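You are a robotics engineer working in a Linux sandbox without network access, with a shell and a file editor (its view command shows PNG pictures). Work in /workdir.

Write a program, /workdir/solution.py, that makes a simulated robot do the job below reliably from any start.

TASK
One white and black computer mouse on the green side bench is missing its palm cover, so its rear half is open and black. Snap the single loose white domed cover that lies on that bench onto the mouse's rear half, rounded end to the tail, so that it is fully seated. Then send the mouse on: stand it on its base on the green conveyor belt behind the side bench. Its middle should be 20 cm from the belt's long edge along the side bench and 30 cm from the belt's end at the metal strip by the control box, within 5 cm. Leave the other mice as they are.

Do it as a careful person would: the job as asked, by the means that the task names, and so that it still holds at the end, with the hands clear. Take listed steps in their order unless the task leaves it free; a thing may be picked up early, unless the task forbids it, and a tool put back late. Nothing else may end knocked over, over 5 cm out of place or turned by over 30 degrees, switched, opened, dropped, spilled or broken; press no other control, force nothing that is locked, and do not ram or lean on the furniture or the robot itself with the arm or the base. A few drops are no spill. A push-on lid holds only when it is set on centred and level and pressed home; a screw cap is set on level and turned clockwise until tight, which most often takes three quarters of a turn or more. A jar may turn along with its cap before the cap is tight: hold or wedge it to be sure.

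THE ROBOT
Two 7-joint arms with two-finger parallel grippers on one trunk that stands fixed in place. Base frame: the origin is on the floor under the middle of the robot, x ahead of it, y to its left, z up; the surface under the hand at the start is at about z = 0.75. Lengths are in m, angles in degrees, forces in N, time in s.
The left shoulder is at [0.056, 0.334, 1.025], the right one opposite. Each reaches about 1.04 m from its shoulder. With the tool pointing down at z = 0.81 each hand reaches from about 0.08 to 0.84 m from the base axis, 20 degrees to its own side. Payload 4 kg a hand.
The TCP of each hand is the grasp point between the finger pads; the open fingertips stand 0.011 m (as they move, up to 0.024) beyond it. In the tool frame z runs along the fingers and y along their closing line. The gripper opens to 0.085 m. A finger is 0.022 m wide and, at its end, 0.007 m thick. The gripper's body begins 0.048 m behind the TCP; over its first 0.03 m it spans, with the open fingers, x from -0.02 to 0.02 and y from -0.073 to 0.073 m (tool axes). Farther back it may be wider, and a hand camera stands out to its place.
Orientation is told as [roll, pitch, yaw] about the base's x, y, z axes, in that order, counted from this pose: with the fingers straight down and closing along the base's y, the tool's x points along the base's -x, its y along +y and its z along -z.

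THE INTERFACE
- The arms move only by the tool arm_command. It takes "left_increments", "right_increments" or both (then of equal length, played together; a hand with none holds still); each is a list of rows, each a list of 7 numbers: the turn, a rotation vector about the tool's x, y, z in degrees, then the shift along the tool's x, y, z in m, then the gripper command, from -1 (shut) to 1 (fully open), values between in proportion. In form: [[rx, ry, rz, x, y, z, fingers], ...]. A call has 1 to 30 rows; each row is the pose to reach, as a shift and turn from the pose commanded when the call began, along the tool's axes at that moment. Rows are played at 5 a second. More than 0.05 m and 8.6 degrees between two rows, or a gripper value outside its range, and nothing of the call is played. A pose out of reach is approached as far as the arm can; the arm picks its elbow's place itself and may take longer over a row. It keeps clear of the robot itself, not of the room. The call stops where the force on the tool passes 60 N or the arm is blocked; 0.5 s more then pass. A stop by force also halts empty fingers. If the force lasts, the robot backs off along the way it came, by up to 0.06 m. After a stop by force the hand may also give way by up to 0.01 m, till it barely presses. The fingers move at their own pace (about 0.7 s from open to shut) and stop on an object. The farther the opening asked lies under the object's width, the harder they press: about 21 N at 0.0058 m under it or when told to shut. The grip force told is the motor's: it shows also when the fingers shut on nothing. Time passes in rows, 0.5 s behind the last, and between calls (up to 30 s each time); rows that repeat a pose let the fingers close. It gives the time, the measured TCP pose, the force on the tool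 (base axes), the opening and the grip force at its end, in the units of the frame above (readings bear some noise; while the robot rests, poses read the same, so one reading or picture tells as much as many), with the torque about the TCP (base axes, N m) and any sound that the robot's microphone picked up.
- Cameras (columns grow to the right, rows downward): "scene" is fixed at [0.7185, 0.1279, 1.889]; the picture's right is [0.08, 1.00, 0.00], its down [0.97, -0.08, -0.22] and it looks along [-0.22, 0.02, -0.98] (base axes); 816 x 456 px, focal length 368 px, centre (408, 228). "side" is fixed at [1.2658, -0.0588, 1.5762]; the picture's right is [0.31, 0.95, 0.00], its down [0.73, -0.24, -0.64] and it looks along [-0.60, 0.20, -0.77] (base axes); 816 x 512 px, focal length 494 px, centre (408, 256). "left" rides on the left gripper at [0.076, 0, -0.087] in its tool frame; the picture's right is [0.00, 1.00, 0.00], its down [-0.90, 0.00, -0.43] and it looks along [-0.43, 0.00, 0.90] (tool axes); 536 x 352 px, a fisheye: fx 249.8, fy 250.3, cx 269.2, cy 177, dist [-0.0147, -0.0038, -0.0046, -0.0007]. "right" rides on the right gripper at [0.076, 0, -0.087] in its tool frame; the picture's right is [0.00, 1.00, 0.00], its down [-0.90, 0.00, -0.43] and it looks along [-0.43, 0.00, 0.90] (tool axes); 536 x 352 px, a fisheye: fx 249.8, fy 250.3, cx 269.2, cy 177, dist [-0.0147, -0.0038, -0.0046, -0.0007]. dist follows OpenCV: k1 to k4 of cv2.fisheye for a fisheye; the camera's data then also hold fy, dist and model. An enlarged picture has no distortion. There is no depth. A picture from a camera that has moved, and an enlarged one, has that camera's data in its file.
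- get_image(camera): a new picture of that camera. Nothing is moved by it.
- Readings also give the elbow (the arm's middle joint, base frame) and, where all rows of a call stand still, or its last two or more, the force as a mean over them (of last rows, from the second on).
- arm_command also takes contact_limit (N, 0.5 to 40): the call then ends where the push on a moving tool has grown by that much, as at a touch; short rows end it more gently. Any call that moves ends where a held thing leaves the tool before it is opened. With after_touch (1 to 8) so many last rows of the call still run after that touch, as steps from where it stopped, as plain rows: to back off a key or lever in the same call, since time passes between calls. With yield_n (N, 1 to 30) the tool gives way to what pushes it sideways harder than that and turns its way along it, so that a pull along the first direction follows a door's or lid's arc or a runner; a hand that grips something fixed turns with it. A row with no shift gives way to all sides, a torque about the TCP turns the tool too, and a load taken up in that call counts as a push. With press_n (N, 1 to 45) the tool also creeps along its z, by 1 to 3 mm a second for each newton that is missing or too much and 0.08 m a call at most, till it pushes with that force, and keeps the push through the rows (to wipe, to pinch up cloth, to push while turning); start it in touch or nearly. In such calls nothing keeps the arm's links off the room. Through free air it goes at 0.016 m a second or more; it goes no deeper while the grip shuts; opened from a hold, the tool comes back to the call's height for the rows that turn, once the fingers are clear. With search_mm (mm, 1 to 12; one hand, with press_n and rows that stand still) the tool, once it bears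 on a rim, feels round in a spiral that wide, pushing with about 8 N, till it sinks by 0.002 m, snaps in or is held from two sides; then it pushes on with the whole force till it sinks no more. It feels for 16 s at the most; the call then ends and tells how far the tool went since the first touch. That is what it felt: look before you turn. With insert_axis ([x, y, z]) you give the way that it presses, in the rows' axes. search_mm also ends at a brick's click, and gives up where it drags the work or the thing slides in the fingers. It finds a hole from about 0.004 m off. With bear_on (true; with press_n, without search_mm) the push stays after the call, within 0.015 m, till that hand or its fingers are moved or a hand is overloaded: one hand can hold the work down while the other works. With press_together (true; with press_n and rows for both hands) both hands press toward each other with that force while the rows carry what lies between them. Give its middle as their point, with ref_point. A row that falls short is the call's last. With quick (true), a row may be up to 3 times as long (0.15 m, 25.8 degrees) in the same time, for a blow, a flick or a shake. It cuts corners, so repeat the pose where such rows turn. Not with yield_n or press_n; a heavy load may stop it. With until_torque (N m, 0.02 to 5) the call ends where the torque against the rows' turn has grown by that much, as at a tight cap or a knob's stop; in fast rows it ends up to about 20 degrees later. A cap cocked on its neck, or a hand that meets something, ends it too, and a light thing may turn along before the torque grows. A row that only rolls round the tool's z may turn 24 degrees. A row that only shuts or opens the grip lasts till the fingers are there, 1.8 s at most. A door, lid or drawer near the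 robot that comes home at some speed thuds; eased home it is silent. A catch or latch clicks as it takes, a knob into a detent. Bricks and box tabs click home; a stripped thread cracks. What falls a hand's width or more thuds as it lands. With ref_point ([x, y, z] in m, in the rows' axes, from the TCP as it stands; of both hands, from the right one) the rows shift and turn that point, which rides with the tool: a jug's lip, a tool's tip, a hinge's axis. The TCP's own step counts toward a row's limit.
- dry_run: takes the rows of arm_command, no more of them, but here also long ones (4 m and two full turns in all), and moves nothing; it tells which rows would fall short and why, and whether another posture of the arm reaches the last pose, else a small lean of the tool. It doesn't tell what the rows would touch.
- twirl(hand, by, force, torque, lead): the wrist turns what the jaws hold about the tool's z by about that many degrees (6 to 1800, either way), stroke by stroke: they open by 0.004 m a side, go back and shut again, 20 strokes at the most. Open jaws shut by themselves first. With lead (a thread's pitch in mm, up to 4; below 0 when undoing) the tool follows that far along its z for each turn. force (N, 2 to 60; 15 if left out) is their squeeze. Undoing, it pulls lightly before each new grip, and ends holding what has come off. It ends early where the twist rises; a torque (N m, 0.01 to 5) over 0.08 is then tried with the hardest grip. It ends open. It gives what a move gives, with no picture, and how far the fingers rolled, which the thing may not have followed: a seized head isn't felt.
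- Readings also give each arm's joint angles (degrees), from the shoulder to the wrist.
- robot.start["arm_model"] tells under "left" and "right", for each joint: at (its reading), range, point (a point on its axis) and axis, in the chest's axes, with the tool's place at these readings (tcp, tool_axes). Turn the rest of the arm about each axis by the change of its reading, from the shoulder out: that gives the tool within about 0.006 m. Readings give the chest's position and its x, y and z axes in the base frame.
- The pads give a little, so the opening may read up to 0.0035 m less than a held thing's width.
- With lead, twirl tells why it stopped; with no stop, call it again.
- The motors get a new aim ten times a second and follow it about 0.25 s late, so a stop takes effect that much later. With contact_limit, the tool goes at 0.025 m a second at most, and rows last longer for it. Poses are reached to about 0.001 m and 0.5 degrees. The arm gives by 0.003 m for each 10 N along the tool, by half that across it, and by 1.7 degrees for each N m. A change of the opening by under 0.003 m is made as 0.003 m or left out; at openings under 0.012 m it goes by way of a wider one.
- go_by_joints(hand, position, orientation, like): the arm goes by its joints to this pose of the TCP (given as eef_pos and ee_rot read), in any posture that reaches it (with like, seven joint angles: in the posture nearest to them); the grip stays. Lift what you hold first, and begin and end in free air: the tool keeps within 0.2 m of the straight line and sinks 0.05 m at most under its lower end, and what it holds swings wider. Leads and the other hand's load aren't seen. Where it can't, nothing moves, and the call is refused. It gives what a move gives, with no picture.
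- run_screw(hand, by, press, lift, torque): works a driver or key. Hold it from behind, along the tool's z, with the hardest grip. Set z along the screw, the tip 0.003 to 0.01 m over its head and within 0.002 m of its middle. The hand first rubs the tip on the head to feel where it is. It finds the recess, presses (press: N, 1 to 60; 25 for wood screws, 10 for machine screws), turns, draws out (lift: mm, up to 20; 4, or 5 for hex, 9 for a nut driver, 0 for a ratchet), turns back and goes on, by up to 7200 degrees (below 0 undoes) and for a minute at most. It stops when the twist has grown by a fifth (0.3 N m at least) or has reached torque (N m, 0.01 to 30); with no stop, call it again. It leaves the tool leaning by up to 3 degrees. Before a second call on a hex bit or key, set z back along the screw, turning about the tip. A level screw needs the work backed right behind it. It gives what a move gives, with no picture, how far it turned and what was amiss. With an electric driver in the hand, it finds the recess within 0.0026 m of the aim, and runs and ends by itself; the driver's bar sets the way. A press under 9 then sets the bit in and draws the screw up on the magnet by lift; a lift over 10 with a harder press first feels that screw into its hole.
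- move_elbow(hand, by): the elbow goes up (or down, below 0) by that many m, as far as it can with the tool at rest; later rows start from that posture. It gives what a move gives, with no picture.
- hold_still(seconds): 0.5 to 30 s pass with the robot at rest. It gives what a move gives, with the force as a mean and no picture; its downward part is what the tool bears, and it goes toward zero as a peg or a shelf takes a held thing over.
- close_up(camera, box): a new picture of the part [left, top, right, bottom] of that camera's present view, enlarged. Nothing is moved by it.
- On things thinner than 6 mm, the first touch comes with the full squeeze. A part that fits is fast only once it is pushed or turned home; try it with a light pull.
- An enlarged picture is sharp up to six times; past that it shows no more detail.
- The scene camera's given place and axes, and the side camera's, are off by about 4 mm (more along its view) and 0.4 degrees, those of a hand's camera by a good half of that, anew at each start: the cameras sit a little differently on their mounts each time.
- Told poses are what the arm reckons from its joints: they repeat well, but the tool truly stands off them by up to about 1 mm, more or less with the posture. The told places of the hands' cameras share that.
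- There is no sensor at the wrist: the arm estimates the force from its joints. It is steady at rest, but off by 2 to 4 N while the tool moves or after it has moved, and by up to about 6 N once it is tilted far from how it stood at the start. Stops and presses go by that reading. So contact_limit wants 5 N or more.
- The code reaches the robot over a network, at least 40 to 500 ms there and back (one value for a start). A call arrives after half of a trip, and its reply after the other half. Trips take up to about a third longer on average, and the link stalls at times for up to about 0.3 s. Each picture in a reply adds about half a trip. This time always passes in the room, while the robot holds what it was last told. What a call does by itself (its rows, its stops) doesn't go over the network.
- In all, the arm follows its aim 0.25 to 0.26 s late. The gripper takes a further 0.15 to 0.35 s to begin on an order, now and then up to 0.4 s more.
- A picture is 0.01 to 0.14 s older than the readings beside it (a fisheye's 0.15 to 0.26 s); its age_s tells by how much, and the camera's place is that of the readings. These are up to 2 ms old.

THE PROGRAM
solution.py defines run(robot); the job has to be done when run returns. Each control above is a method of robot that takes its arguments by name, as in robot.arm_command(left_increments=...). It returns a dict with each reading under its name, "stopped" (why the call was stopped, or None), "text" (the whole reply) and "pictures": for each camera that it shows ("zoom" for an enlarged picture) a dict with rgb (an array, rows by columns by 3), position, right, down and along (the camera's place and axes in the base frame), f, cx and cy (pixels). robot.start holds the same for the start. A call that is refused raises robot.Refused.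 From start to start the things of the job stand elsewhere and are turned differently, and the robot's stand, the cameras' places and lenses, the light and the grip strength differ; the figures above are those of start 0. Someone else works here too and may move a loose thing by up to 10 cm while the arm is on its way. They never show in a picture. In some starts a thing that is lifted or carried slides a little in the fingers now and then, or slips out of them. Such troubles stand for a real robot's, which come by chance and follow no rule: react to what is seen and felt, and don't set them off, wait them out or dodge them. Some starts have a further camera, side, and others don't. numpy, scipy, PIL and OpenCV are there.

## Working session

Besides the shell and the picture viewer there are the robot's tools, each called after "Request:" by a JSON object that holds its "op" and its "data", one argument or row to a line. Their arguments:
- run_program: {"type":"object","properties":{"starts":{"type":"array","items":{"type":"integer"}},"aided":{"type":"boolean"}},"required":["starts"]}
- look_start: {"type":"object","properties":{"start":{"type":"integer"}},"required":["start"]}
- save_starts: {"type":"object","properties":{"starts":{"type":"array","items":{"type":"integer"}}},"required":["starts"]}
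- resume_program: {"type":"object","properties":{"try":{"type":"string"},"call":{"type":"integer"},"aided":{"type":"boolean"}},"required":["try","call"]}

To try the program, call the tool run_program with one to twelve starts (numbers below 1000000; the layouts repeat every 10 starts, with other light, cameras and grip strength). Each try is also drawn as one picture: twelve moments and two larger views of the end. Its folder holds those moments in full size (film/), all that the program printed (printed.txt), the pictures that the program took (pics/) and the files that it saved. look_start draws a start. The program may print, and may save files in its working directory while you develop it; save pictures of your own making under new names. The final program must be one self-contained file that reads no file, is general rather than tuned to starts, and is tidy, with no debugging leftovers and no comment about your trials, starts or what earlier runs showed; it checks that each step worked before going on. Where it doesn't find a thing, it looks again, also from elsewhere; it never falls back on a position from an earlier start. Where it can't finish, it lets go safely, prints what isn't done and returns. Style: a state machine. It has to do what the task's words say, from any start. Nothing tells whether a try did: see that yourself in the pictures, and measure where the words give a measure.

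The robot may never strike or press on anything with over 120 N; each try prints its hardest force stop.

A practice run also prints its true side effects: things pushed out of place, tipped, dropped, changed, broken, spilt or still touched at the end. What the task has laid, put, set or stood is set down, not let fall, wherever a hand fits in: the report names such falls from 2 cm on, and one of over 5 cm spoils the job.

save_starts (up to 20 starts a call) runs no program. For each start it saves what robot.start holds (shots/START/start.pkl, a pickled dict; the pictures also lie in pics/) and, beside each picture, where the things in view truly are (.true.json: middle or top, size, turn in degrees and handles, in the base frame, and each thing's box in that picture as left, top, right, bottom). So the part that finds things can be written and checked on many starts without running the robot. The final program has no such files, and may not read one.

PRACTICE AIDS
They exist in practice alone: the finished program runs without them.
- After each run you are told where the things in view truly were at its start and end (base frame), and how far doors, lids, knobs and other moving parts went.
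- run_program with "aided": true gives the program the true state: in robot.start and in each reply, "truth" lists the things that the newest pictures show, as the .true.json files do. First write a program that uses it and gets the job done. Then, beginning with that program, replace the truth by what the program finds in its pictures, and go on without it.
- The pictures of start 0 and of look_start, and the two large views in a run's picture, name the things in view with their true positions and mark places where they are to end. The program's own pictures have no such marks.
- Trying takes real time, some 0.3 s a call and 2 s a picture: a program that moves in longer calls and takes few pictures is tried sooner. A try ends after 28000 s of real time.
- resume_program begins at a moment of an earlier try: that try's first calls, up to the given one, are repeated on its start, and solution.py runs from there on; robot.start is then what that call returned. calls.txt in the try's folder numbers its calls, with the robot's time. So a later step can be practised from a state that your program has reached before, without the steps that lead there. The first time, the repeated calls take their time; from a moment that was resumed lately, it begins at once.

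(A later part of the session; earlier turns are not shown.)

```bash
cd /workdir; python3 -c "
import pickle,json
for i in range(20):
    s=pickle.load(open(f'shots/{i}/start.pkl','rb'))
    t=json.load(open(f'shots/{i}/pics/000_scene.true.json'))
    print(i, s['left_eef_pos'], s['right_eef_pos'], s['pictures']['scene']['position'], s['pictures']['scene']['f'], list(s['pictures']))
    L=t if isinstance(t,list) else t.get('things',t)
    for o in L:
        if 'frosted' not in o['name']: print('    ',o)
"
```

```text
0 [0.4576, 0.292, 1.0601] [0.5104, -0.1888, 0.9784] [0.7185 0.1279 1.889 ] 368.1 ['scene', 'right', 'left', 'side']
     {'name': 'finished mouse', 'centre': [0.476, 0.127, 0.769], 'size': [0.066, 0.126, 0.039], 'yaw': 75.0, 'tilt': 0, 'foot_top_z': [0.75, 0.789], 'box': [394, 212, 417, 252]}
     {'name': 'conveyor belt', 'top': [0.83, 0.25, 0.753], 'size': [0.72, 0.3], 'yaw': -90.0, 'box': [318, 235, 816, 423]}
     {'name': 'white palm cover', 'centre': [0.44, -0.03, 0.762], 'size': [0.066, 0.049, 0.031], 'yaw': -90.0, 'tilt': 9, 'foot_top_z': [0.743, 0.781], 'box': [344, 214, 365, 233]}
1 [0.4362, 0.1445, 1.0598] [0.4991, -0.2151, 0.9778] [ 0.7801 -0.1191  2.2349] 585.1 ['scene', 'right', 'left', 'side']
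     {'name': 'finished mouse', 'centre': [0.469, 0.036, 0.769], 'size': [0.066, 0.126, 0.039], 'yaw': 98.0, 'tilt': 0, 'foot_top_z': [0.75, 0.789], 'box': [423, 165, 458, 213]}
     {'name': 'conveyor belt', 'top': [0.83, 0.15, 0.753], 'size': [0.72, 0.3], 'yaw': -90.0, 'box': [339, 157, 816, 424]}
     {'name': 'white palm cover', 'centre': [0.44, -0.13, 0.762], 'size': [0.066, 0.049, 0.031], 'yaw': -90.0, 'tilt': 9, 'foot_top_z': [0.743, 0.781], 'box': [363, 177, 386, 201]}
     {'name': 'left mouse button', 'centre': [0.658, -0.124, 0.78], 'handles': [[0.643, -0.118, 0.78]], 'moves': 'turns', 'axis': [-0.26, -0.97, 0.0], 'pivot': [0.691, -0.114, 0.787], 'now': -0.0, 'shut_open': [0.0, 1.0], 'box': [387, 257, 401, 283]}
     {'name': 'yellow thumb button', 'centre': [0.668, -0.14, 0.775], 'moves': 'slides', 'axis': [0.26, 0.97, 0.0], 'now': -0.0, 'shut_open': [0.0, 0.001]}
     {'name': 'scroll wheel', 'centre': [0.655, -0.104, 0.777], 'moves': 'turns', 'axis': [-0.26, -0.97, 0.0], 'pivot': [0.655, -0.104, 0.777], 'now': -0.0, 'shut_open': [0.0, 360.0]}
     {'name': 'yellow speed button', 'centre': [0.679, -0.111, 0.787], 'moves': 'slides', 'axis': [0.0, 0.0, -1.0], 'now': -0.0, 'shut_open': [0.0, 0.001]}
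     {'name': 'right mouse button', 'centre': [0.668, -0.089, 0.78], 'handles': [[0.652, -0.087, 0.78]], 'moves': 'turns', 'axis': [-0.26, -0.97, 0.0], 'pivot': [0.691, -0.114, 0.787], 'now': -0.0, 'shut_open': [0.0, 1.0], 'box': [401, 257, 413, 284]}
     {'name': 'yellow speed button', 'centre': [0.478, 0.037, 0.784], 'moves': 'slides', 'axis': [0.0, 0.0, -1.0], 'now': -0.0, 'shut_open': [0.0, 0.001]}
2 [0.4918, 0.2313, 0.9869] [0.4456, -0.1136, 1.0736] [0.6404 0.1029 1.9211] 359.4 ['scene', 'right', 'left', 'side']
     {'name': 'finished mouse', 'centre': [0.53, 0.085, 0.769], 'size': [0.066, 0.126, 0.039], 'yaw': 31.0, 'tilt': 0, 'foot_top_z': [0.75, 0.789], 'box': [422, 243, 455, 275]}
     {'name': 'conveyor belt', 'top': [0.83, 0.2, 0.753], 'size': [0.72, 0.3], 'yaw': -90.0, 'box': [285, 173, 440, 456]}
     {'name': 'yellow speed button', 'centre': [0.535, 0.077, 0.784], 'moves': 'slides', 'axis': [0.0, 0.0, -1.0], 'now': -0.0, 'shut_open': [0.0, 0.001]}
     {'name': 'yellow thumb button', 'centre': [0.563, 0.09, 0.772], 'moves': 'slides', 'axis': [-0.86, -0.51, 0.0], 'now': -0.0, 'shut_open': [0.0, 0.001]}
     {'name': 'left mouse button', 'centre': [0.559, 0.072, 0.777], 'handles': [[0.565, 0.057, 0.777]], 'moves': 'turns', 'axis': [0.86, 0.51, 0.0], 'pivot': [0.528, 0.087, 0.784], 'now': -0.0, 'shut_open': [0.0, 1.0], 'box': [423, 241, 439, 264]}
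     {'name': 'right mouse button', 'centre': [0.528, 0.053, 0.777], 'handles': [[0.538, 0.041, 0.777]], 'moves': 'turns', 'axis': [0.86, 0.51, 0.0], 'pivot': [0.528, 0.087, 0.784], 'now': -0.0, 'shut_open': [0.0, 1.0], 'box': [428, 238, 448, 256]}
     {'name': 'scroll wheel', 'centre': [0.547, 0.056, 0.774], 'moves': 'turns', 'axis': [0.86, 0.51, 0.0], 'pivot': [0.547, 0.056, 0.774], 'now': -0.0, 'shut_open': [0.0, 360.0]}
     {'name': 'bag of light guides', 'centre': [0.455, 0.45, 0.798], 'size': [0.342, 0.349, 0.095], 'yaw': -90.0, 'tilt': 0, 'foot_top_z': [0.75, 0.846], 'box': [415, 324, 533, 433]}
     {'name': 'white palm cover', 'centre': [0.44, -0.08, 0.762], 'size': [0.066, 0.049, 0.031], 'yaw': -90.0, 'tilt': 9, 'foot_top_z': [0.743, 0.781], 'box': [453, 194, 471, 214]}
     {'name': 'left mouse button', 'centre': [0.658, -0.074, 0.78], 'handles': [[0.643, -0.068, 0.78]], 'moves': 'turns', 'axis': [-0.26, -0.97, 0.0], 'pivot': [0.691, -0.064, 0.787], 'now': -0.0, 'shut_open': [0.0, 1.0], 'box': [385, 205, 406, 219]}
     {'name': 'scroll wheel', 'centre': [0.655, -0.054, 0.777], 'moves': 'turns', 'axis': [-0.26, -0.97, 0.0], 'pivot': [0.655, -0.054, 0.777], 'now': -0.0, 'shut_open': [0.0, 360.0]}
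     {'name': 'yellow thumb button', 'centre': [0.664, 0.48, 0.775], 'moves': 'slides', 'axis': [0.19, 0.98, 0.0], 'now': -0.0, 'shut_open': [0.0, 0.001]}
     {'name': 'left mouse button', 'centre': [0.653, 0.495, 0.78], 'handles': [[0.638, 0.5, 0.78]], 'moves': 'turns', 'axis': [-0.19, -0.98, 0.0], 'pivot': [0.685, 0.508, 0.787], 'now': -0.0, 'shut_open': [0.0, 1.0], 'box': [402, 390, 424, 402]}
     {'name': 'yellow speed button', 'centre': [0.679, -0.061, 0.787], 'moves': 'slides', 'axis': [0.0, 0.0, -1.0], 'now': -0.0, 'shut_open': [0.0, 0.001]}
     {'name': 'right mouse button', 'centre': [0.668, -0.039, 0.78], 'handles': [[0.652, -0.037, 0.78]], 'moves': 'turns', 'axis': [-0.26, -0.97, 0.0], 'pivot': [0.691, -0.064, 0.787], 'now': -0.0, 'shut_open': [0.0, 1.0], 'box': [383, 216, 406, 227]}
3 [0.4701, 0.2732, 1.0048] [0.5074, -0.195, 1.0111] [0.8918 0.0267 1.8554] 425.9 ['scene', 'right', 'left', 'side']
     {'name': 'finished mouse', 'centre': [0.536, 0.053, 0.769], 'size': [0.066, 0.126, 0.039], 'yaw': -152.0, 'tilt': 0, 'foot_top_z': [0.75, 0.789], 'box': [353, 180, 394, 222]}
     {'name': 'conveyor belt', 'top': [0.83, 0.2, 0.753], 'size': [0.72, 0.3], 'yaw': -90.0, 'box': [286, 81, 816, 415]}
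     {'name': 'bag of light guides', 'centre': [0.455, 0.45, 0.798], 'size': [0.342, 0.349, 0.095], 'yaw': -90.0, 'tilt': 0, 'foot_top_z': [0.75, 0.846], 'box': [438, 71, 571, 202]}
     {'name': 'white palm cover', 'centre': [0.44, -0.08, 0.762], 'size': [0.066, 0.049, 0.031], 'yaw': -90.0, 'tilt': 9, 'foot_top_z': [0.743, 0.781], 'box': [301, 172, 327, 195]}
     {'name': 'left mouse button', 'centre': [0.658, -0.074, 0.78], 'handles': [[0.643, -0.068, 0.78]], 'moves': 'turns', 'axis': [-0.26, -0.97, 0.0], 'pivot': [0.691, -0.064, 0.787], 'now': -0.0, 'shut_open': [0.0, 1.0], 'box': [333, 244, 345, 270]}
     {'name': 'scroll wheel', 'centre': [0.52, 0.084, 0.774], 'moves': 'turns', 'axis': [-0.88, -0.48, 0.0], 'pivot': [0.52, 0.084, 0.774], 'now': -0.0, 'shut_open': [0.0, 360.0]}
     {'name': 'right mouse button', 'centre': [0.54, 0.085, 0.777], 'handles': [[0.53, 0.098, 0.777]], 'moves': 'turns', 'axis': [-0.88, -0.48, 0.0], 'pivot': [0.537, 0.051, 0.784], 'now': -0.0, 'shut_open': [0.0, 1.0], 'box': [373, 184, 395, 208]}
     {'name': 'left mouse button', 'centre': [0.508, 0.068, 0.777], 'handles': [[0.502, 0.083, 0.777]], 'moves': 'turns', 'axis': [-0.88, -0.48, 0.0], 'pivot': [0.537, 0.051, 0.784], 'now': -0.0, 'shut_open': [0.0, 1.0], 'box': [363, 180, 389, 198]}
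     {'name': 'scroll wheel', 'centre': [0.655, -0.054, 0.777], 'moves': 'turns', 'axis': [-0.26, -0.97, 0.0], 'pivot': [0.655, -0.054, 0.777], 'now': -0.0, 'shut_open': [0.0, 360.0]}
     {'name': 'yellow speed button', 'centre': [0.532, 0.062, 0.784], 'moves': 'slides', 'axis': [0.0, 0.0, -1.0], 'now': -0.0, 'shut_open': [0.0, 0.001]}
4 [0.485, 0.2457, 1.0529] [0.4419, -0.1295, 1.0573] [0.8968 0.6868 2.1557] 567.2 ['scene', 'right', 'left', 'side']
     {'name': 'finished mouse', 'centre': [0.506, 0.143, 0.769], 'size': [0.066, 0.126, 0.039], 'yaw': -125.0, 'tilt': 0, 'foot_top_z': [0.75, 0.789], 'box': [446, 207, 491, 234]}
     {'name': 'conveyor belt', 'top': [0.83, 0.25, 0.753], 'size': [0.72, 0.3], 'yaw': -90.0, 'box': [262, 147, 545, 456]}
     {'name': 'right mouse button', 'centre': [0.495, 0.173, 0.777], 'handles': [[0.481, 0.18, 0.777]], 'moves': 'turns', 'axis': [-0.57, -0.82, 0.0], 'pivot': [0.508, 0.141, 0.784], 'now': -0.0, 'shut_open': [0.0, 1.0], 'box': [467, 218, 493, 233]}
     {'name': 'yellow speed button', 'centre': [0.499, 0.148, 0.784], 'moves': 'slides', 'axis': [0.0, 0.0, -1.0], 'now': -0.0, 'shut_open': [0.0, 0.001]}
     {'name': 'scroll wheel', 'centre': [0.478, 0.162, 0.774], 'moves': 'turns', 'axis': [-0.57, -0.82, 0.0], 'pivot': [0.478, 0.162, 0.774], 'now': -0.0, 'shut_open': [0.0, 360.0]}
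     {'name': 'left mouse button', 'centre': [0.474, 0.143, 0.777], 'handles': [[0.462, 0.154, 0.777]], 'moves': 'turns', 'axis': [-0.57, -0.82, 0.0], 'pivot': [0.508, 0.141, 0.784], 'now': -0.0, 'shut_open': [0.0, 1.0], 'box': [469, 207, 493, 224]}
     {'name': 'yellow thumb button', 'centre': [0.479, 0.124, 0.772], 'moves': 'slides', 'axis': [0.57, 0.82, 0.0], 'now': -0.0, 'shut_open': [0.0, 0.001]}
     {'name': 'white palm cover', 'centre': [0.44, -0.03, 0.762], 'size': [0.066, 0.049, 0.031], 'yaw': -90.0, 'tilt': 9, 'foot_top_z': [0.743, 0.781], 'box': [456, 150, 478, 172]}
     {'name': 'bag of light guides', 'centre': [0.455, 0.5, 0.798], 'size': [0.342, 0.349, 0.095], 'yaw': -90.0, 'tilt': 0, 'foot_top_z': [0.75, 0.846], 'box': [463, 267, 619, 414]}
     {'name': 'left mouse button', 'centre': [0.658, -0.024, 0.78], 'handles': [[0.643, -0.018, 0.78]], 'moves': 'turns', 'axis': [-0.26, -0.97, 0.0], 'pivot': [0.691, -0.014, 0.787], 'now': -0.0, 'shut_open': [0.0, 1.0], 'box': [384, 181, 409, 190]}
     {'name': 'scroll wheel', 'centre': [0.655, -0.004, 0.777], 'moves': 'turns', 'axis': [-0.26, -0.97, 0.0], 'pivot': [0.655, -0.004, 0.777], 'now': -0.0, 'shut_open': [0.0, 360.0]}
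5 [0.4968, 0.222, 1.0192] [0.5166, -0.1668, 1.0177] [0.7803 0.0371 1.9019] 342.4 ['scene', 'right', 'left', 'side']
     {'name': 'finished mouse', 'centre': [0.565, 0.064, 0.769], 'size': [0.066, 0.126, 0.039], 'yaw': 59.0, 'tilt': 0, 'foot_top_z': [0.75, 0.789], 'box': [377, 228, 397, 265]}
     {'name': 'conveyor belt', 'top': [0.88, 0.2, 0.753], 'size': [0.72, 0.3], 'yaw': -90.0, 'box': [324, 73, 816, 428]}
     {'name': 'white palm cover', 'centre': [0.49, -0.08, 0.762], 'size': [0.066, 0.049, 0.031], 'yaw': -90.0, 'tilt': 9, 'foot_top_z': [0.743, 0.781], 'box': [327, 235, 347, 254]}
     {'name': 'yellow speed button', 'centre': [0.573, 0.059, 0.784], 'moves': 'slides', 'axis': [0.0, 0.0, -1.0], 'now': -0.0, 'shut_open': [0.0, 0.001]}
     {'name': 'left mouse button', 'centre': [0.597, 0.066, 0.777], 'handles': [[0.609, 0.056, 0.777]], 'moves': 'turns', 'axis': [0.51, 0.86, 0.0], 'pivot': [0.562, 0.065, 0.784], 'now': -0.0, 'shut_open': [0.0, 1.0], 'box': [384, 244, 395, 265]}
     {'name': 'right mouse button', 'centre': [0.578, 0.035, 0.777], 'handles': [[0.593, 0.029, 0.777]], 'moves': 'turns', 'axis': [0.51, 0.86, 0.0], 'pivot': [0.562, 0.065, 0.784], 'now': -0.0, 'shut_open': [0.0, 1.0], 'box': [376, 243, 385, 264]}
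     {'name': 'scroll wheel', 'centre': [0.594, 0.046, 0.774], 'moves': 'turns', 'axis': [0.51, 0.86, 0.0], 'pivot': [0.594, 0.046, 0.774], 'now': -0.0, 'shut_open': [0.0, 360.0]}
     {'name': 'bag of light guides', 'centre': [0.505, 0.45, 0.798], 'size': [0.342, 0.349, 0.095], 'yaw': -90.0, 'tilt': 0, 'foot_top_z': [0.75, 0.846], 'box': [428, 134, 533, 240]}
     {'name': 'left mouse button', 'centre': [0.708, -0.074, 0.78], 'handles': [[0.693, -0.068, 0.78]], 'moves': 'turns', 'axis': [-0.26, -0.97, 0.0], 'pivot': [0.741, -0.064, 0.787], 'now': -0.0, 'shut_open': [0.0, 1.0], 'box': [363, 291, 372, 314]}
     {'name': 'scroll wheel', 'centre': [0.705, -0.054, 0.777], 'moves': 'turns', 'axis': [-0.26, -0.97, 0.0], 'pivot': [0.705, -0.054, 0.777], 'now': -0.0, 'shut_open': [0.0, 360.0]}
     {'name': 'yellow speed button', 'centre': [0.729, -0.061, 0.787], 'moves': 'slides', 'axis': [0.0, 0.0, -1.0], 'now': -0.0, 'shut_open': [0.0, 0.001]}
     {'name': 'right mouse button', 'centre': [0.718, -0.039, 0.78], 'handles': [[0.702, -0.037, 0.78]], 'moves': 'turns', 'axis': [-0.26, -0.97, 0.0], 'pivot': [0.741, -0.064, 0.787], 'now': -0.0, 'shut_open': [0.0, 1.0], 'box': [371, 290, 384, 311]}
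6 [0.4945, 0.2261, 1.0154] [0.511, -0.1856, 1.0139] [0.5626 0.2118 1.9234] 546.0 ['scene', 'right', 'left', 'side']
     {'name': 'finished mouse', 'centre': [0.566, 0.001, 0.769], 'size': [0.066, 0.126, 0.039], 'yaw': 63.0, 'tilt': 0, 'foot_top_z': [0.75, 0.789], 'box': [455, 224, 497, 278]}
     {'name': 'conveyor belt', 'top': [0.88, 0.15, 0.753], 'size': [0.72, 0.3], 'yaw': -90.0, 'box': [0, 29, 528, 456]}
     {'name': 'white palm cover', 'centre': [0.49, -0.13, 0.762], 'size': [0.066, 0.049, 0.031], 'yaw': -90.0, 'tilt': 9, 'foot_top_z': [0.743, 0.781], 'box': [530, 217, 562, 247]}
     {'name': 'bag of light guides', 'centre': [0.505, 0.401, 0.798], 'size': [0.342, 0.349, 0.095], 'yaw': -90.0, 'tilt': 0, 'foot_top_z': [0.75, 0.846], 'box': [272, 307, 456, 456]}
     {'name': 'right mouse button', 'centre': [0.581, -0.027, 0.777], 'handles': [[0.596, -0.033, 0.777]], 'moves': 'turns', 'axis': [0.46, 0.89, 0.0], 'pivot': [0.563, 0.002, 0.784], 'now': -0.0, 'shut_open': [0.0, 1.0], 'box': [467, 219, 492, 248]}
     {'name': 'yellow speed button', 'centre': [0.574, -0.003, 0.784], 'moves': 'slides', 'axis': [0.0, 0.0, -1.0], 'now': -0.0, 'shut_open': [0.0, 0.001], 'box': [474, 239, 480, 248]}
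     {'name': 'scroll wheel', 'centre': [0.596, -0.015, 0.774], 'moves': 'turns', 'axis': [0.46, 0.89, 0.0], 'pivot': [0.596, -0.015, 0.774], 'now': -0.0, 'shut_open': [0.0, 360.0], 'box': [469, 228, 475, 237]}
     {'name': 'left mouse button', 'centre': [0.708, -0.124, 0.78], 'handles': [[0.693, -0.118, 0.78]], 'moves': 'turns', 'axis': [-0.26, -0.97, 0.0], 'pivot': [0.741, -0.114, 0.787], 'now': -0.0, 'shut_open': [0.0, 1.0], 'box': [455, 147, 478, 181]}
     {'name': 'left mouse button', 'centre': [0.597, 0.005, 0.777], 'handles': [[0.611, -0.004, 0.777]], 'moves': 'turns', 'axis': [0.46, 0.89, 0.0], 'pivot': [0.563, 0.002, 0.784], 'now': -0.0, 'shut_open': [0.0, 1.0], 'box': [456, 221, 476, 254]}
     {'name': 'scroll wheel', 'centre': [0.705, -0.104, 0.777], 'moves': 'turns', 'axis': [-0.26, -0.97, 0.0], 'pivot': [0.705, -0.104, 0.777], 'now': -0.0, 'shut_open': [0.0, 360.0], 'box': [459, 165, 466, 173]}
     {'name': 'yellow speed button', 'centre': [0.729, -0.111, 0.787], 'moves': 'slides', 'axis': [0.0, 0.0, -1.0], 'now': -0.0, 'shut_open': [0.0, 0.001], 'box': [453, 154, 459, 163]}
     {'name': 'right mouse button', 'centre': [0.718, -0.089, 0.78], 'handles': [[0.702, -0.087, 0.78]], 'moves': 'turns', 'axis': [-0.26, -0.97, 0.0], 'pivot': [0.741, -0.114, 0.787], 'now': -0.0, 'shut_open': [0.0, 1.0], 'box': [441, 155, 469, 185]}
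     {'name': 'finished mouse', 'centre': [0.738, -0.113, 0.772], 'size': [0.066, 0.126, 0.039], 'yaw': -105.0, 'tilt': 0, 'foot_top_z': [0.753, 0.792], 'box': [432, 144, 478, 186]}
7 [0.5017, 0.2084, 1.016] [0.4418, -0.1258, 1.073] [ 0.683  -0.0396  1.8937] 343.9 ['scene', 'right', 'left', 'side']
     {'name': 'finished mouse', 'centre': [0.472, 0.05, 0.769], 'size': [0.066, 0.126, 0.039], 'yaw': -141.0, 'tilt': 0, 'foot_top_z': [0.75, 0.789], 'box': [396, 218, 422, 254]}
< truncated lines 83-147 >
....087, 0.78]], 'moves': 'turns', 'axis': [-0.26, -0.97, 0.0], 'pivot': [0.691, -0.114, 0.787], 'now': -0.0, 'shut_open': [0.0, 1.0], 'box': [354, 239, 364, 263]}
     {'name': 'finished mouse', 'centre': [0.688, -0.113, 0.772], 'size': [0.066, 0.126, 0.039], 'yaw': -105.0, 'tilt': 0, 'foot_top_z': [0.753, 0.792], 'box': [341, 242, 365, 286]}
12 [0.4778, 0.2582, 1.0513] [0.5116, -0.1824, 1.0257] [0.7336 0.0864 1.9038] 477.3 ['scene', 'right', 'left', 'side']
     {'name': 'finished mouse', 'centre': [0.53, 0.085, 0.769], 'size': [0.066, 0.126, 0.039], 'yaw': 31.0, 'tilt': 0, 'foot_top_z': [0.75, 0.789], 'box': [408, 237, 458, 270]}
     {'name': 'conveyor belt', 'top': [0.83, 0.2, 0.753], 'size': [0.72, 0.3], 'yaw': -90.0, 'box': [253, 241, 816, 456]}
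     {'name': 'white palm cover', 'centre': [0.44, -0.08, 0.762], 'size': [0.066, 0.049, 0.031], 'yaw': -90.0, 'tilt': 9, 'foot_top_z': [0.743, 0.781], 'box': [367, 186, 394, 211]}
     {'name': 'left mouse button', 'centre': [0.658, -0.074, 0.78], 'handles': [[0.643, -0.068, 0.78]], 'moves': 'turns', 'axis': [-0.26, -0.97, 0.0], 'pivot': [0.691, -0.064, 0.787], 'now': -0.0, 'shut_open': [0.0, 1.0], 'box': [340, 271, 367, 296]}
     {'name': 'scroll wheel', 'centre': [0.655, -0.054, 0.777], 'moves': 'turns', 'axis': [-0.26, -0.97, 0.0], 'pivot': [0.655, -0.054, 0.777], 'now': -0.0, 'shut_open': [0.0, 360.0]}
     {'name': 'yellow speed button', 'centre': [0.679, -0.061, 0.787], 'moves': 'slides', 'axis': [0.0, 0.0, -1.0], 'now': -0.0, 'shut_open': [0.0, 0.001]}
     {'name': 'bag of light guides', 'centre': [0.455, 0.45, 0.798], 'size': [0.342, 0.349, 0.095], 'yaw': -90.0, 'tilt': 0, 'foot_top_z': [0.75, 0.846], 'box': [516, 205, 656, 336]}
     {'name': 'right mouse button', 'centre': [0.668, -0.039, 0.78], 'handles': [[0.652, -0.037, 0.78]], 'moves': 'turns', 'axis': [-0.26, -0.97, 0.0], 'pivot': [0.691, -0.064, 0.787], 'now': -0.0, 'shut_open': [0.0, 1.0], 'box': [353, 274, 375, 305]}
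13 [0.4695, 0.2735, 1.0212] [0.5741, -0.2516, 0.9673] [0.8072 0.0995 1.8723] 437.9 ['scene', 'right', 'left', 'side']
     {'name': 'finished mouse', 'centre': [0.536, 0.053, 0.769], 'size': [0.066, 0.126, 0.039], 'yaw': -152.0, 'tilt': 0, 'foot_top_z': [0.75, 0.789], 'box': [340, 193, 384, 235]}
     {'name': 'conveyor belt', 'top': [0.83, 0.2, 0.753], 'size': [0.72, 0.3], 'yaw': -90.0, 'box': [271, 122, 816, 427]}
14 [0.4738, 0.2656, 1.008] [0.5143, -0.1757, 1.0196] [0.8814 0.1023 1.8537] 432.9 ['scene', 'right', 'left', 'side']
     {'name': 'finished mouse', 'centre': [0.506, 0.143, 0.769], 'size': [0.066, 0.126, 0.039], 'yaw': -125.0, 'tilt': 0, 'foot_top_z': [0.75, 0.789], 'box': [380, 171, 414, 216]}
     {'name': 'conveyor belt', 'top': [0.83, 0.25, 0.753], 'size': [0.72, 0.3], 'yaw': -90.0, 'box': [292, 137, 816, 418]}
     {'name': 'right mouse button', 'centre': [0.495, 0.173, 0.777], 'handles': [[0.481, 0.18, 0.777]], 'moves': 'turns', 'axis': [-0.57, -0.82, 0.0], 'pivot': [0.508, 0.141, 0.784], 'now': -0.0, 'shut_open': [0.0, 1.0], 'box': [398, 172, 414, 197]}
     {'name': 'yellow speed button', 'centre': [0.499, 0.148, 0.784], 'moves': 'slides', 'axis': [0.0, 0.0, -1.0], 'now': -0.0, 'shut_open': [0.0, 0.001]}
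     {'name': 'scroll wheel', 'centre': [0.478, 0.162, 0.774], 'moves': 'turns', 'axis': [-0.57, -0.82, 0.0], 'pivot': [0.478, 0.162, 0.774], 'now': -0.0, 'shut_open': [0.0, 360.0]}
     {'name': 'left mouse button', 'centre': [0.474, 0.143, 0.777], 'handles': [[0.462, 0.154, 0.777]], 'moves': 'turns', 'axis': [-0.57, -0.82, 0.0], 'pivot': [0.508, 0.141, 0.784], 'now': -0.0, 'shut_open': [0.0, 1.0], 'box': [385, 170, 406, 190]}
     {'name': 'yellow thumb button', 'centre': [0.479, 0.124, 0.772], 'moves': 'slides', 'axis': [0.57, 0.82, 0.0], 'now': -0.0, 'shut_open': [0.0, 0.001]}
     {'name': 'white palm cover', 'centre': [0.44, -0.03, 0.762], 'size': [0.066, 0.049, 0.031], 'yaw': -90.0, 'tilt': 9, 'foot_top_z': [0.743, 0.781], 'box': [315, 171, 340, 194]}
15 [0.5474, 0.3056, 0.9944] [0.5221, -0.1503, 0.9691] [0.9898 0.033  1.8482] 400.0 ['scene', 'right', 'left', 'side']
     {'name': 'finished mouse', 'centre': [0.565, 0.064, 0.769], 'size': [0.066, 0.126, 0.039], 'yaw': 59.0, 'tilt': 0, 'foot_top_z': [0.75, 0.789], 'box': [373, 173, 402, 214]}
     {'name': 'conveyor belt', 'top': [0.88, 0.2, 0.753], 'size': [0.72, 0.3], 'yaw': -90.0, 'box': [303, 119, 816, 393]}
     {'name': 'white palm cover', 'centre': [0.49, -0.08, 0.762], 'size': [0.066, 0.049, 0.031], 'yaw': -90.0, 'tilt': 9, 'foot_top_z': [0.743, 0.781], 'box': [322, 169, 345, 190]}
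     {'name': 'bag of light guides', 'centre': [0.505, 0.451, 0.798], 'size': [0.342, 0.349, 0.095], 'yaw': -90.0, 'tilt': 0, 'foot_top_z': [0.75, 0.846], 'box': [451, 92, 573, 208]}
     {'name': 'right mouse button', 'centre': [0.578, 0.035, 0.777], 'handles': [[0.593, 0.029, 0.777]], 'moves': 'turns', 'axis': [0.51, 0.86, 0.0], 'pivot': [0.562, 0.066, 0.784], 'now': -0.0, 'shut_open': [0.0, 1.0], 'box': [372, 186, 385, 211]}
     {'name': 'left mouse button', 'centre': [0.708, -0.074, 0.78], 'handles': [[0.693, -0.068, 0.78]], 'moves': 'turns', 'axis': [-0.26, -0.97, 0.0], 'pivot': [0.741, -0.064, 0.787], 'now': -0.0, 'shut_open': [0.0, 1.0], 'box': [344, 236, 357, 258]}
     {'name': 'scroll wheel', 'centre': [0.705, -0.054, 0.777], 'moves': 'turns', 'axis': [-0.26, -0.97, 0.0], 'pivot': [0.705, -0.054, 0.777], 'now': -0.0, 'shut_open': [0.0, 360.0]}
     {'name': 'yellow speed button', 'centre': [0.573, 0.059, 0.784], 'moves': 'slides', 'axis': [0.0, 0.0, -1.0], 'now': -0.0, 'shut_open': [0.0, 0.001]}
     {'name': 'scroll wheel', 'centre': [0.594, 0.047, 0.774], 'moves': 'turns', 'axis': [0.51, 0.86, 0.0], 'pivot': [0.594, 0.047, 0.774], 'now': -0.0, 'shut_open': [0.0, 360.0]}
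     {'name': 'yellow speed button', 'centre': [0.729, -0.061, 0.787], 'moves': 'slides', 'axis': [0.0, 0.0, -1.0], 'now': -0.0, 'shut_open': [0.0, 0.001]}
     {'name': 'right mouse button', 'centre': [0.718, -0.039, 0.78], 'handles': [[0.702, -0.037, 0.78]], 'moves': 'turns', 'axis': [-0.26, -0.97, 0.0], 'pivot': [0.741, -0.064, 0.787], 'now': -0.0, 'shut_open': [0.0, 1.0], 'box': [357, 236, 368, 259]}
     {'name': 'left mouse button', 'centre': [0.597, 0.066, 0.777], 'handles': [[0.609, 0.056, 0.777]], 'moves': 'turns', 'axis': [0.51, 0.86, 0.0], 'pivot': [0.562, 0.066, 0.784], 'now': -0.0, 'shut_open': [0.0, 1.0], 'box': [380, 189, 398, 213]}
16 [0.5034, 0.2046, 1.0092] [0.5318, -0.2796, 0.9838] [ 0.7854 -0.0884  1.8732] 384.4 ['scene', 'right', 'left', 'side']
     {'name': 'finished mouse', 'centre': [0.566, 0.001, 0.769], 'size': [0.066, 0.126, 0.039], 'yaw': 63.0, 'tilt': 0, 'foot_top_z': [0.75, 0.789], 'box': [419, 183, 450, 224]}
     {'name': 'conveyor belt', 'top': [0.88, 0.15, 0.753], 'size': [0.72, 0.3], 'yaw': -90.0, 'box': [351, 215, 816, 378]}
     {'name': 'white palm cover', 'centre': [0.49, -0.13, 0.762], 'size': [0.066, 0.049, 0.031], 'yaw': -90.0, 'tilt': 9, 'foot_top_z': [0.743, 0.781], 'box': [380, 169, 401, 188]}
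     {'name': 'bag of light guides', 'centre': [0.505, 0.401, 0.798], 'size': [0.342, 0.349, 0.095], 'yaw': -90.0, 'tilt': 0, 'foot_top_z': [0.75, 0.846], 'box': [511, 125, 629, 238]}
     {'name': 'left mouse button', 'centre': [0.708, -0.124, 0.78], 'handles': [[0.693, -0.118, 0.78]], 'moves': 'turns', 'axis': [-0.26, -0.97, 0.0], 'pivot': [0.741, -0.114, 0.787], 'now': -0.0, 'shut_open': [0.0, 1.0], 'box': [387, 239, 403, 262]}
17 [0.4169, 0.1939, 1.0722] [0.5245, -0.1409, 1.0333] [0.8965 0.3522 1.8661] 421.6 ['scene', 'right', 'left', 'side']
     {'name': 'finished mouse', 'centre': [0.472, 0.05, 0.769], 'size': [0.066, 0.126, 0.039], 'yaw': -141.0, 'tilt': 0, 'foot_top_z': [0.75, 0.789], 'box': [436, 194, 479, 221]}
     {'name': 'conveyor belt', 'top': [0.83, 0.2, 0.753], 'size': [0.72, 0.3], 'yaw': -90.0, 'box': [252, 171, 620, 456]}
     {'name': 'white palm cover', 'centre': [0.44, -0.08, 0.762], 'size': [0.066, 0.049, 0.031], 'yaw': -90.0, 'tilt': 9, 'foot_top_z': [0.743, 0.781], 'box': [428, 158, 451, 180]}
     {'name': 'left mouse button', 'centre': [0.658, -0.074, 0.78], 'handles': [[0.643, -0.068, 0.78]], 'moves': 'turns', 'axis': [-0.26, -0.97, 0.0], 'pivot': [0.691, -0.064, 0.787], 'now': -0.0, 'shut_open': [0.0, 1.0], 'box': [368, 205, 395, 217]}
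     {'name': 'scroll wheel', 'centre': [0.655, -0.054, 0.777], 'moves': 'turns', 'axis': [-0.26, -0.97, 0.0], 'pivot': [0.655, -0.054, 0.777], 'now': -0.0, 'shut_open': [0.0, 360.0]}
     {'name': 'yellow speed button', 'centre': [0.679, -0.061, 0.787], 'moves': 'slides', 'axis': [0.0, 0.0, -1.0], 'now': -0.0, 'shut_open': [0.0, 0.001]}
     {'name': 'right mouse button', 'centre': [0.668, -0.039, 0.78], 'handles': [[0.652, -0.037, 0.78]], 'moves': 'turns', 'axis': [-0.26, -0.97, 0.0], 'pivot': [0.691, -0.064, 0.787], 'now': -0.0, 'shut_open': [0.0, 1.0], 'box': [373, 212, 396, 229]}
     {'name': 'right mouse button', 'centre': [0.47, 0.082, 0.777], 'handles': [[0.458, 0.093, 0.777]], 'moves': 'turns', 'axis': [-0.78, -0.63, 0.0], 'pivot': [0.474, 0.048, 0.784], 'now': -0.0, 'shut_open': [0.0, 1.0], 'box': [455, 205, 480, 219]}
     {'name': 'finished mouse', 'centre': [0.688, -0.063, 0.772], 'size': [0.066, 0.126, 0.039], 'yaw': -105.0, 'tilt': 0, 'foot_top_z': [0.753, 0.792], 'box': [355, 204, 396, 236]}
     {'name': 'yellow speed button', 'centre': [0.466, 0.057, 0.784], 'moves': 'slides', 'axis': [0.0, 0.0, -1.0], 'now': -0.0, 'shut_open': [0.0, 0.001]}
     {'name': 'scroll wheel', 'centre': [0.451, 0.076, 0.774], 'moves': 'turns', 'axis': [-0.78, -0.63, 0.0], 'pivot': [0.451, 0.076, 0.774], 'now': -0.0, 'shut_open': [0.0, 360.0]}
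     {'name': 'left mouse button', 'centre': [0.441, 0.059, 0.777], 'handles': [[0.433, 0.072, 0.777]], 'moves': 'turns', 'axis': [-0.78, -0.63, 0.0], 'pivot': [0.474, 0.048, 0.784], 'now': -0.0, 'shut_open': [0.0, 1.0], 'box': [458, 195, 481, 211]}
     {'name': 'yellow thumb button', 'centre': [0.441, 0.04, 0.772], 'moves': 'slides', 'axis': [0.78, 0.63, 0.0], 'now': -0.0, 'shut_open': [0.0, 0.001]}
18 [0.5367, 0.3243, 0.9911] [0.5071, -0.1951, 1.0373] [0.6553 0.1624 1.9133] 348.4 ['scene', 'right', 'left', 'side']
     {'name': 'finished mouse', 'centre': [0.484, 0.094, 0.769], 'size': [0.066, 0.126, 0.039], 'yaw': 156.0, 'tilt': 0, 'foot_top_z': [0.75, 0.789], 'box': [416, 177, 444, 214]}
     {'name': 'conveyor belt', 'top': [0.83, 0.2, 0.753], 'size': [0.72, 0.3], 'yaw': -90.0, 'box': [256, 155, 643, 456]}
     {'name': 'bag of light guides', 'centre': [0.455, 0.45, 0.798], 'size': [0.342, 0.349, 0.095], 'yaw': -90.0, 'tilt': 0, 'foot_top_z': [0.75, 0.846], 'box': [447, 211, 545, 326]}
     {'name': 'yellow thumb button', 'centre': [0.664, 0.48, 0.775], 'moves': 'slides', 'axis': [0.19, 0.98, 0.0], 'now': -0.0, 'shut_open': [0.0, 0.001]}
     {'name': 'left mouse button', 'centre': [0.653, 0.495, 0.78], 'handles': [[0.638, 0.5, 0.78]], 'moves': 'turns', 'axis': [-0.19, -0.98, 0.0], 'pivot': [0.685, 0.508, 0.787], 'now': -0.0, 'shut_open': [0.0, 1.0], 'box': [470, 311, 492, 328]}
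     {'name': 'scroll wheel', 'centre': [0.498, 0.126, 0.774], 'moves': 'turns', 'axis': [-0.92, 0.4, 0.0], 'pivot': [0.498, 0.126, 0.774], 'now': -0.0, 'shut_open': [0.0, 360.0]}
     {'name': 'left mouse button', 'centre': [0.478, 0.126, 0.777], 'handles': [[0.486, 0.14, 0.777]], 'moves': 'turns', 'axis': [-0.92, 0.4, 0.0], 'pivot': [0.483, 0.092, 0.784], 'now': -0.0, 'shut_open': [0.0, 1.0], 'box': [431, 190, 443, 213]}
     {'name': 'right mouse button', 'centre': [0.511, 0.111, 0.777], 'handles': [[0.515, 0.127, 0.777]], 'moves': 'turns', 'axis': [-0.92, 0.4, 0.0], 'pivot': [0.483, 0.092, 0.784], 'now': -0.0, 'shut_open': [0.0, 1.0], 'box': [421, 194, 436, 214]}
     {'name': 'white palm cover', 'centre': [0.44, -0.08, 0.762], 'size': [0.066, 0.049, 0.031], 'yaw': -90.0, 'tilt': 9, 'foot_top_z': [0.743, 0.781], 'box': [394, 137, 414, 158]}
     {'name': 'yellow speed button', 'centre': [0.488, 0.103, 0.784], 'moves': 'slides', 'axis': [0.0, 0.0, -1.0], 'now': -0.0, 'shut_open': [0.0, 0.001]}
     {'name': 'yellow speed button', 'centre': [0.673, 0.51, 0.787], 'moves': 'slides', 'axis': [0.0, 0.0, -1.0], 'now': -0.0, 'shut_open': [0.0, 0.001]}
     {'name': 'scroll wheel', 'centre': [0.649, 0.514, 0.777], 'moves': 'turns', 'axis': [-0.19, -0.98, 0.0], 'pivot': [0.649, 0.514, 0.777], 'now': -0.0, 'shut_open': [0.0, 360.0]}
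     {'name': 'yellow thumb button', 'centre': [0.461, 0.118, 0.772], 'moves': 'slides', 'axis': [0.92, -0.4, 0.0], 'now': -0.0, 'shut_open': [0.0, 0.001]}
19 [0.4226, 0.1808, 1.064] [0.5142, -0.176, 1.0365] [0.8635 0.1223 1.8798] 441.9 ['scene', 'right', 'left', 'side']
     {'name': 'finished mouse', 'centre': [0.457, 0.1, 0.769], 'size': [0.066, 0.126, 0.039], 'yaw': 12.0, 'tilt': 0, 'foot_top_z': [0.75, 0.789], 'box': [365, 179, 409, 209]}
     {'name': 'conveyor belt', 'top': [0.83, 0.2, 0.753], 'size': [0.72, 0.3], 'yaw': -90.0, 'box': [274, 202, 816, 428]}
     {'name': 'yellow speed button', 'centre': [0.459, 0.091, 0.784], 'moves': 'slides', 'axis': [0.0, 0.0, -1.0], 'now': -0.0, 'shut_open': [0.0, 0.001]}
     {'name': 'white palm cover', 'centre': [0.44, -0.08, 0.762], 'size': [0.066, 0.049, 0.031], 'yaw': -90.0, 'tilt': 9, 'foot_top_z': [0.743, 0.781], 'box': [305, 182, 330, 204]}
     {'name': 'right mouse button', 'centre': [0.444, 0.071, 0.777], 'handles': [[0.45, 0.056, 0.777]], 'moves': 'turns', 'axis': [0.98, 0.2, 0.0], 'pivot': [0.456, 0.103, 0.784], 'now': -0.0, 'shut_open': [0.0, 1.0], 'box': [361, 180, 385, 199]}
     {'name': 'left mouse button', 'centre': [0.48, 0.078, 0.777], 'handles': [[0.481, 0.062, 0.777]], 'moves': 'turns', 'axis': [0.98, 0.2, 0.0], 'pivot': [0.456, 0.103, 0.784], 'now': -0.0, 'shut_open': [0.0, 1.0], 'box': [362, 192, 389, 208]}
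     {'name': 'left mouse button', 'centre': [0.658, -0.074, 0.78], 'handles': [[0.643, -0.068, 0.78]], 'moves': 'turns', 'axis': [-0.26, -0.97, 0.0], 'pivot': [0.691, -0.064, 0.787], 'now': -0.0, 'shut_open': [0.0, 1.0], 'box': [314, 259, 333, 285]}
     {'name': 'scroll wheel', 'centre': [0.464, 0.067, 0.774], 'moves': 'turns', 'axis': [0.98, 0.2, 0.0], 'pivot': [0.464, 0.067, 0.774], 'now': -0.0, 'shut_open': [0.0, 360.0]}
     {'name': 'scroll wheel', 'centre': [0.655, -0.054, 0.777], 'moves': 'turns', 'axis': [-0.26, -0.97, 0.0], 'pivot': [0.655, -0.054, 0.777], 'now': -0.0, 'shut_open': [0.0, 360.0]}
     {'name': 'yellow speed button', 'centre': [0.679, -0.061, 0.787], 'moves': 'slides', 'axis': [0.0, 0.0, -1.0], 'now': -0.0, 'shut_open': [0.0, 0.001]}
     {'name': 'right mouse button', 'centre': [0.668, -0.039, 0.78], 'handles': [[0.652, -0.037, 0.78]], 'moves': 'turns', 'axis': [-0.26, -0.97, 0.0], 'pivot': [0.691, -0.064, 0.787], 'now': -0.0, 'shut_open': [0.0, 1.0], 'box': [328, 260, 343, 288]}
```

```bash
cd /workdir; python3 -c "
import pickle,json,glob
for i in range(10):
    seen={}
    for j in (i,i+10):
      for f in glob.glob(f'shots/{j}/pics/*.true.json'):
        for o in json.load(open(f))['things']:
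            if o['name'] in('finished mouse','white palm cover','conveyor belt') :
                seen[(o['name'][:10],tuple(o.get('centre',o.get('top'))),o['yaw'])]=1
    print(i, sorted(seen))
for i in range(20):
    s=pickle.load(open(f'shots/{i}/start.pkl','rb'))
    print(i, list(s['pictures']), s['left_ee_rot'], s['right_ee_rot'], s['chest position'], s['pictures']['left']['f'], s['pictures']['right']['f'])
"
python3 -c "
from PIL import Image
W=Image.new('RGB',(816*2,456*3))
for k,i in enumerate([1,2,3,4,5,6]):
    W.paste(Image.open(f'/workdir/shots/{i}/pics/000_scene.png'),((k%2)*816,(k//2)*456))
W.save('/tmp/m.png')"
```

```text
0 [('conveyor b', (0.83, 0.25, 0.753), -90.0), ('finished m', (0.476, 0.127, 0.769), 75.0), ('finished m', (0.688, -0.013, 0.772), -105.0), ('white palm', (0.44, -0.03, 0.762), -90.0)]
1 [('conveyor b', (0.83, 0.15, 0.753), -90.0), ('finished m', (0.469, 0.036, 0.769), 98.0), ('finished m', (0.688, -0.113, 0.772), -105.0), ('white palm', (0.44, -0.13, 0.762), -90.0)]
2 [('conveyor b', (0.83, 0.2, 0.753), -90.0), ('finished m', (0.53, 0.085, 0.769), 31.0), ('white palm', (0.44, -0.08, 0.762), -90.0)]
3 [('conveyor b', (0.83, 0.2, 0.753), -90.0), ('finished m', (0.536, 0.053, 0.769), -152.0), ('white palm', (0.44, -0.08, 0.762), -90.0)]
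4 [('conveyor b', (0.83, 0.25, 0.753), -90.0), ('finished m', (0.506, 0.143, 0.769), -125.0), ('white palm', (0.44, -0.03, 0.762), -90.0)]
5 [('conveyor b', (0.88, 0.2, 0.753), -90.0), ('finished m', (0.565, 0.064, 0.769), 59.0), ('white palm', (0.49, -0.08, 0.762), -90.0)]
6 [('conveyor b', (0.88, 0.15, 0.753), -90.0), ('finished m', (0.566, 0.001, 0.769), 63.0), ('finished m', (0.738, -0.113, 0.772), -105.0), ('white palm', (0.49, -0.13, 0.762), -90.0)]
7 [('conveyor b', (0.83, 0.2, 0.753), -90.0), ('finished m', (0.472, 0.05, 0.769), -141.0), ('finished m', (0.688, -0.063, 0.772), -105.0), ('white palm', (0.44, -0.08, 0.762), -90.0)]
8 [('conveyor b', (0.83, 0.2, 0.753), -90.0), ('finished m', (0.484, 0.094, 0.769), 156.0), ('white palm', (0.44, -0.08, 0.762), -90.0)]
9 [('conveyor b', (0.83, 0.2, 0.753), -90.0), ('finished m', (0.457, 0.1, 0.769), 12.0), ('white palm', (0.44, -0.08, 0.762), -90.0)]
0 ['scene', 'right', 'left', 'side'] [-0.2, 0.0, 0.0] [-0.1, 0.0, 0.0] [0.0001, -0.0, 1.0247] 249.8 249.8
1 ['scene', 'right', 'left', 'side'] [0.0, 0.0, 0.0] [0.1, -0.1, -0.1] [0.0002, 0.0001, 1.0247] 249.8 249.8
2 ['scene', 'right', 'left', 'side'] [0.0, 0.0, 0.0] [0.0, 0.0, 0.0] [-0.0, 0.0, 1.0247] 249.8 249.8
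3 ['scene', 'right', 'left', 'side'] [0.0, 0.0, 0.0] [0.0, 0.0, -0.1] [-0.0002, 0.0001, 1.0247] 249.8 249.8
4 ['scene', 'right', 'left', 'side'] [0.0, 0.0, 0.0] [0.0, -0.2, 0.0] [0.0001, -0.0, 1.0248] 249.8 249.8
5 ['scene', 'right', 'left', 'side'] [0.0, -0.2, 0.0] [0.1, 0.0, 0.0] [0.0, 0.0001, 1.0247] 249.8 249.8
6 ['scene', 'right', 'left', 'side'] [0.0, 0.0, 0.1] [0.0, 0.0, 0.0] [-0.0, 0.0, 1.0249] 249.8 249.8
7 ['scene', 'right', 'left', 'side'] [0.0, -0.1, 0.0] [0.0, 0.2, 0.0] [-0.0001, -0.0001, 1.0248] 249.8 249.8
8 ['scene', 'right', 'left', 'side'] [0.0, 0.0, 0.1] [0.0, 0.0, 0.0] [-0.0001, 0.0002, 1.0247] 249.8 249.8
9 ['scene', 'right', 'left', 'side'] [-0.1, 0.0, 0.0] [0.0, 0.0, -0.2] [-0.0001, 0.0001, 1.0247] 249.8 249.8
10 ['scene', 'right', 'left', 'side'] [0.0, -0.1, -0.1] [0.0, 0.0, 0.0] [0.0002, -0.0001, 1.0247] 249.8 249.8
11 ['scene', 'right', 'left', 'side'] [0.0, 0.0, 0.0] [0.0, 0.0, 0.0] [0.0001, 0.0, 1.0246] 249.8 249.8
12 ['scene', 'right', 'left', 'side'] [0.0, -0.1, 0.0] [0.1, -0.1, 0.0] [0.0002, 0.0, 1.0249] 249.8 249.8
13 ['scene', 'right', 'left', 'side'] [-0.1, 0.0, 0.1] [0.0, 0.0, -0.1] [-0.0, -0.0001, 1.0248] 249.8 249.8
14 ['scene', 'right', 'left', 'side'] [0.1, 0.0, 0.0] [0.0, -0.1, 0.0] [-0.0001, -0.0, 1.0247] 249.8 249.8
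15 ['scene', 'right', 'left', 'side'] [0.0, 0.0, 0.0] [0.0, -0.1, 0.0] [0.0001, -0.0, 1.0248] 249.8 249.8
16 ['scene', 'right', 'left', 'side'] [0.0, 0.0, 0.0] [0.0, 0.0, 0.0] [0.0001, 0.0001, 1.0249] 249.8 249.8
17 ['scene', 'right', 'left', 'side'] [0.1, 0.0, 0.1] [0.0, 0.0, 0.0] [0.0, 0.0, 1.0247] 249.8 249.8
18 ['scene', 'right', 'left', 'side'] [0.0, 0.0, 0.0] [0.0, 0.0, 0.0] [-0.0, -0.0, 1.0249] 249.8 249.8
19 ['scene', 'right', 'left', 'side'] [-0.1, 0.0, 0.0] [0.0, -0.1, -0.1] [-0.0, -0.0, 1.0247] 249.8 249.8
```

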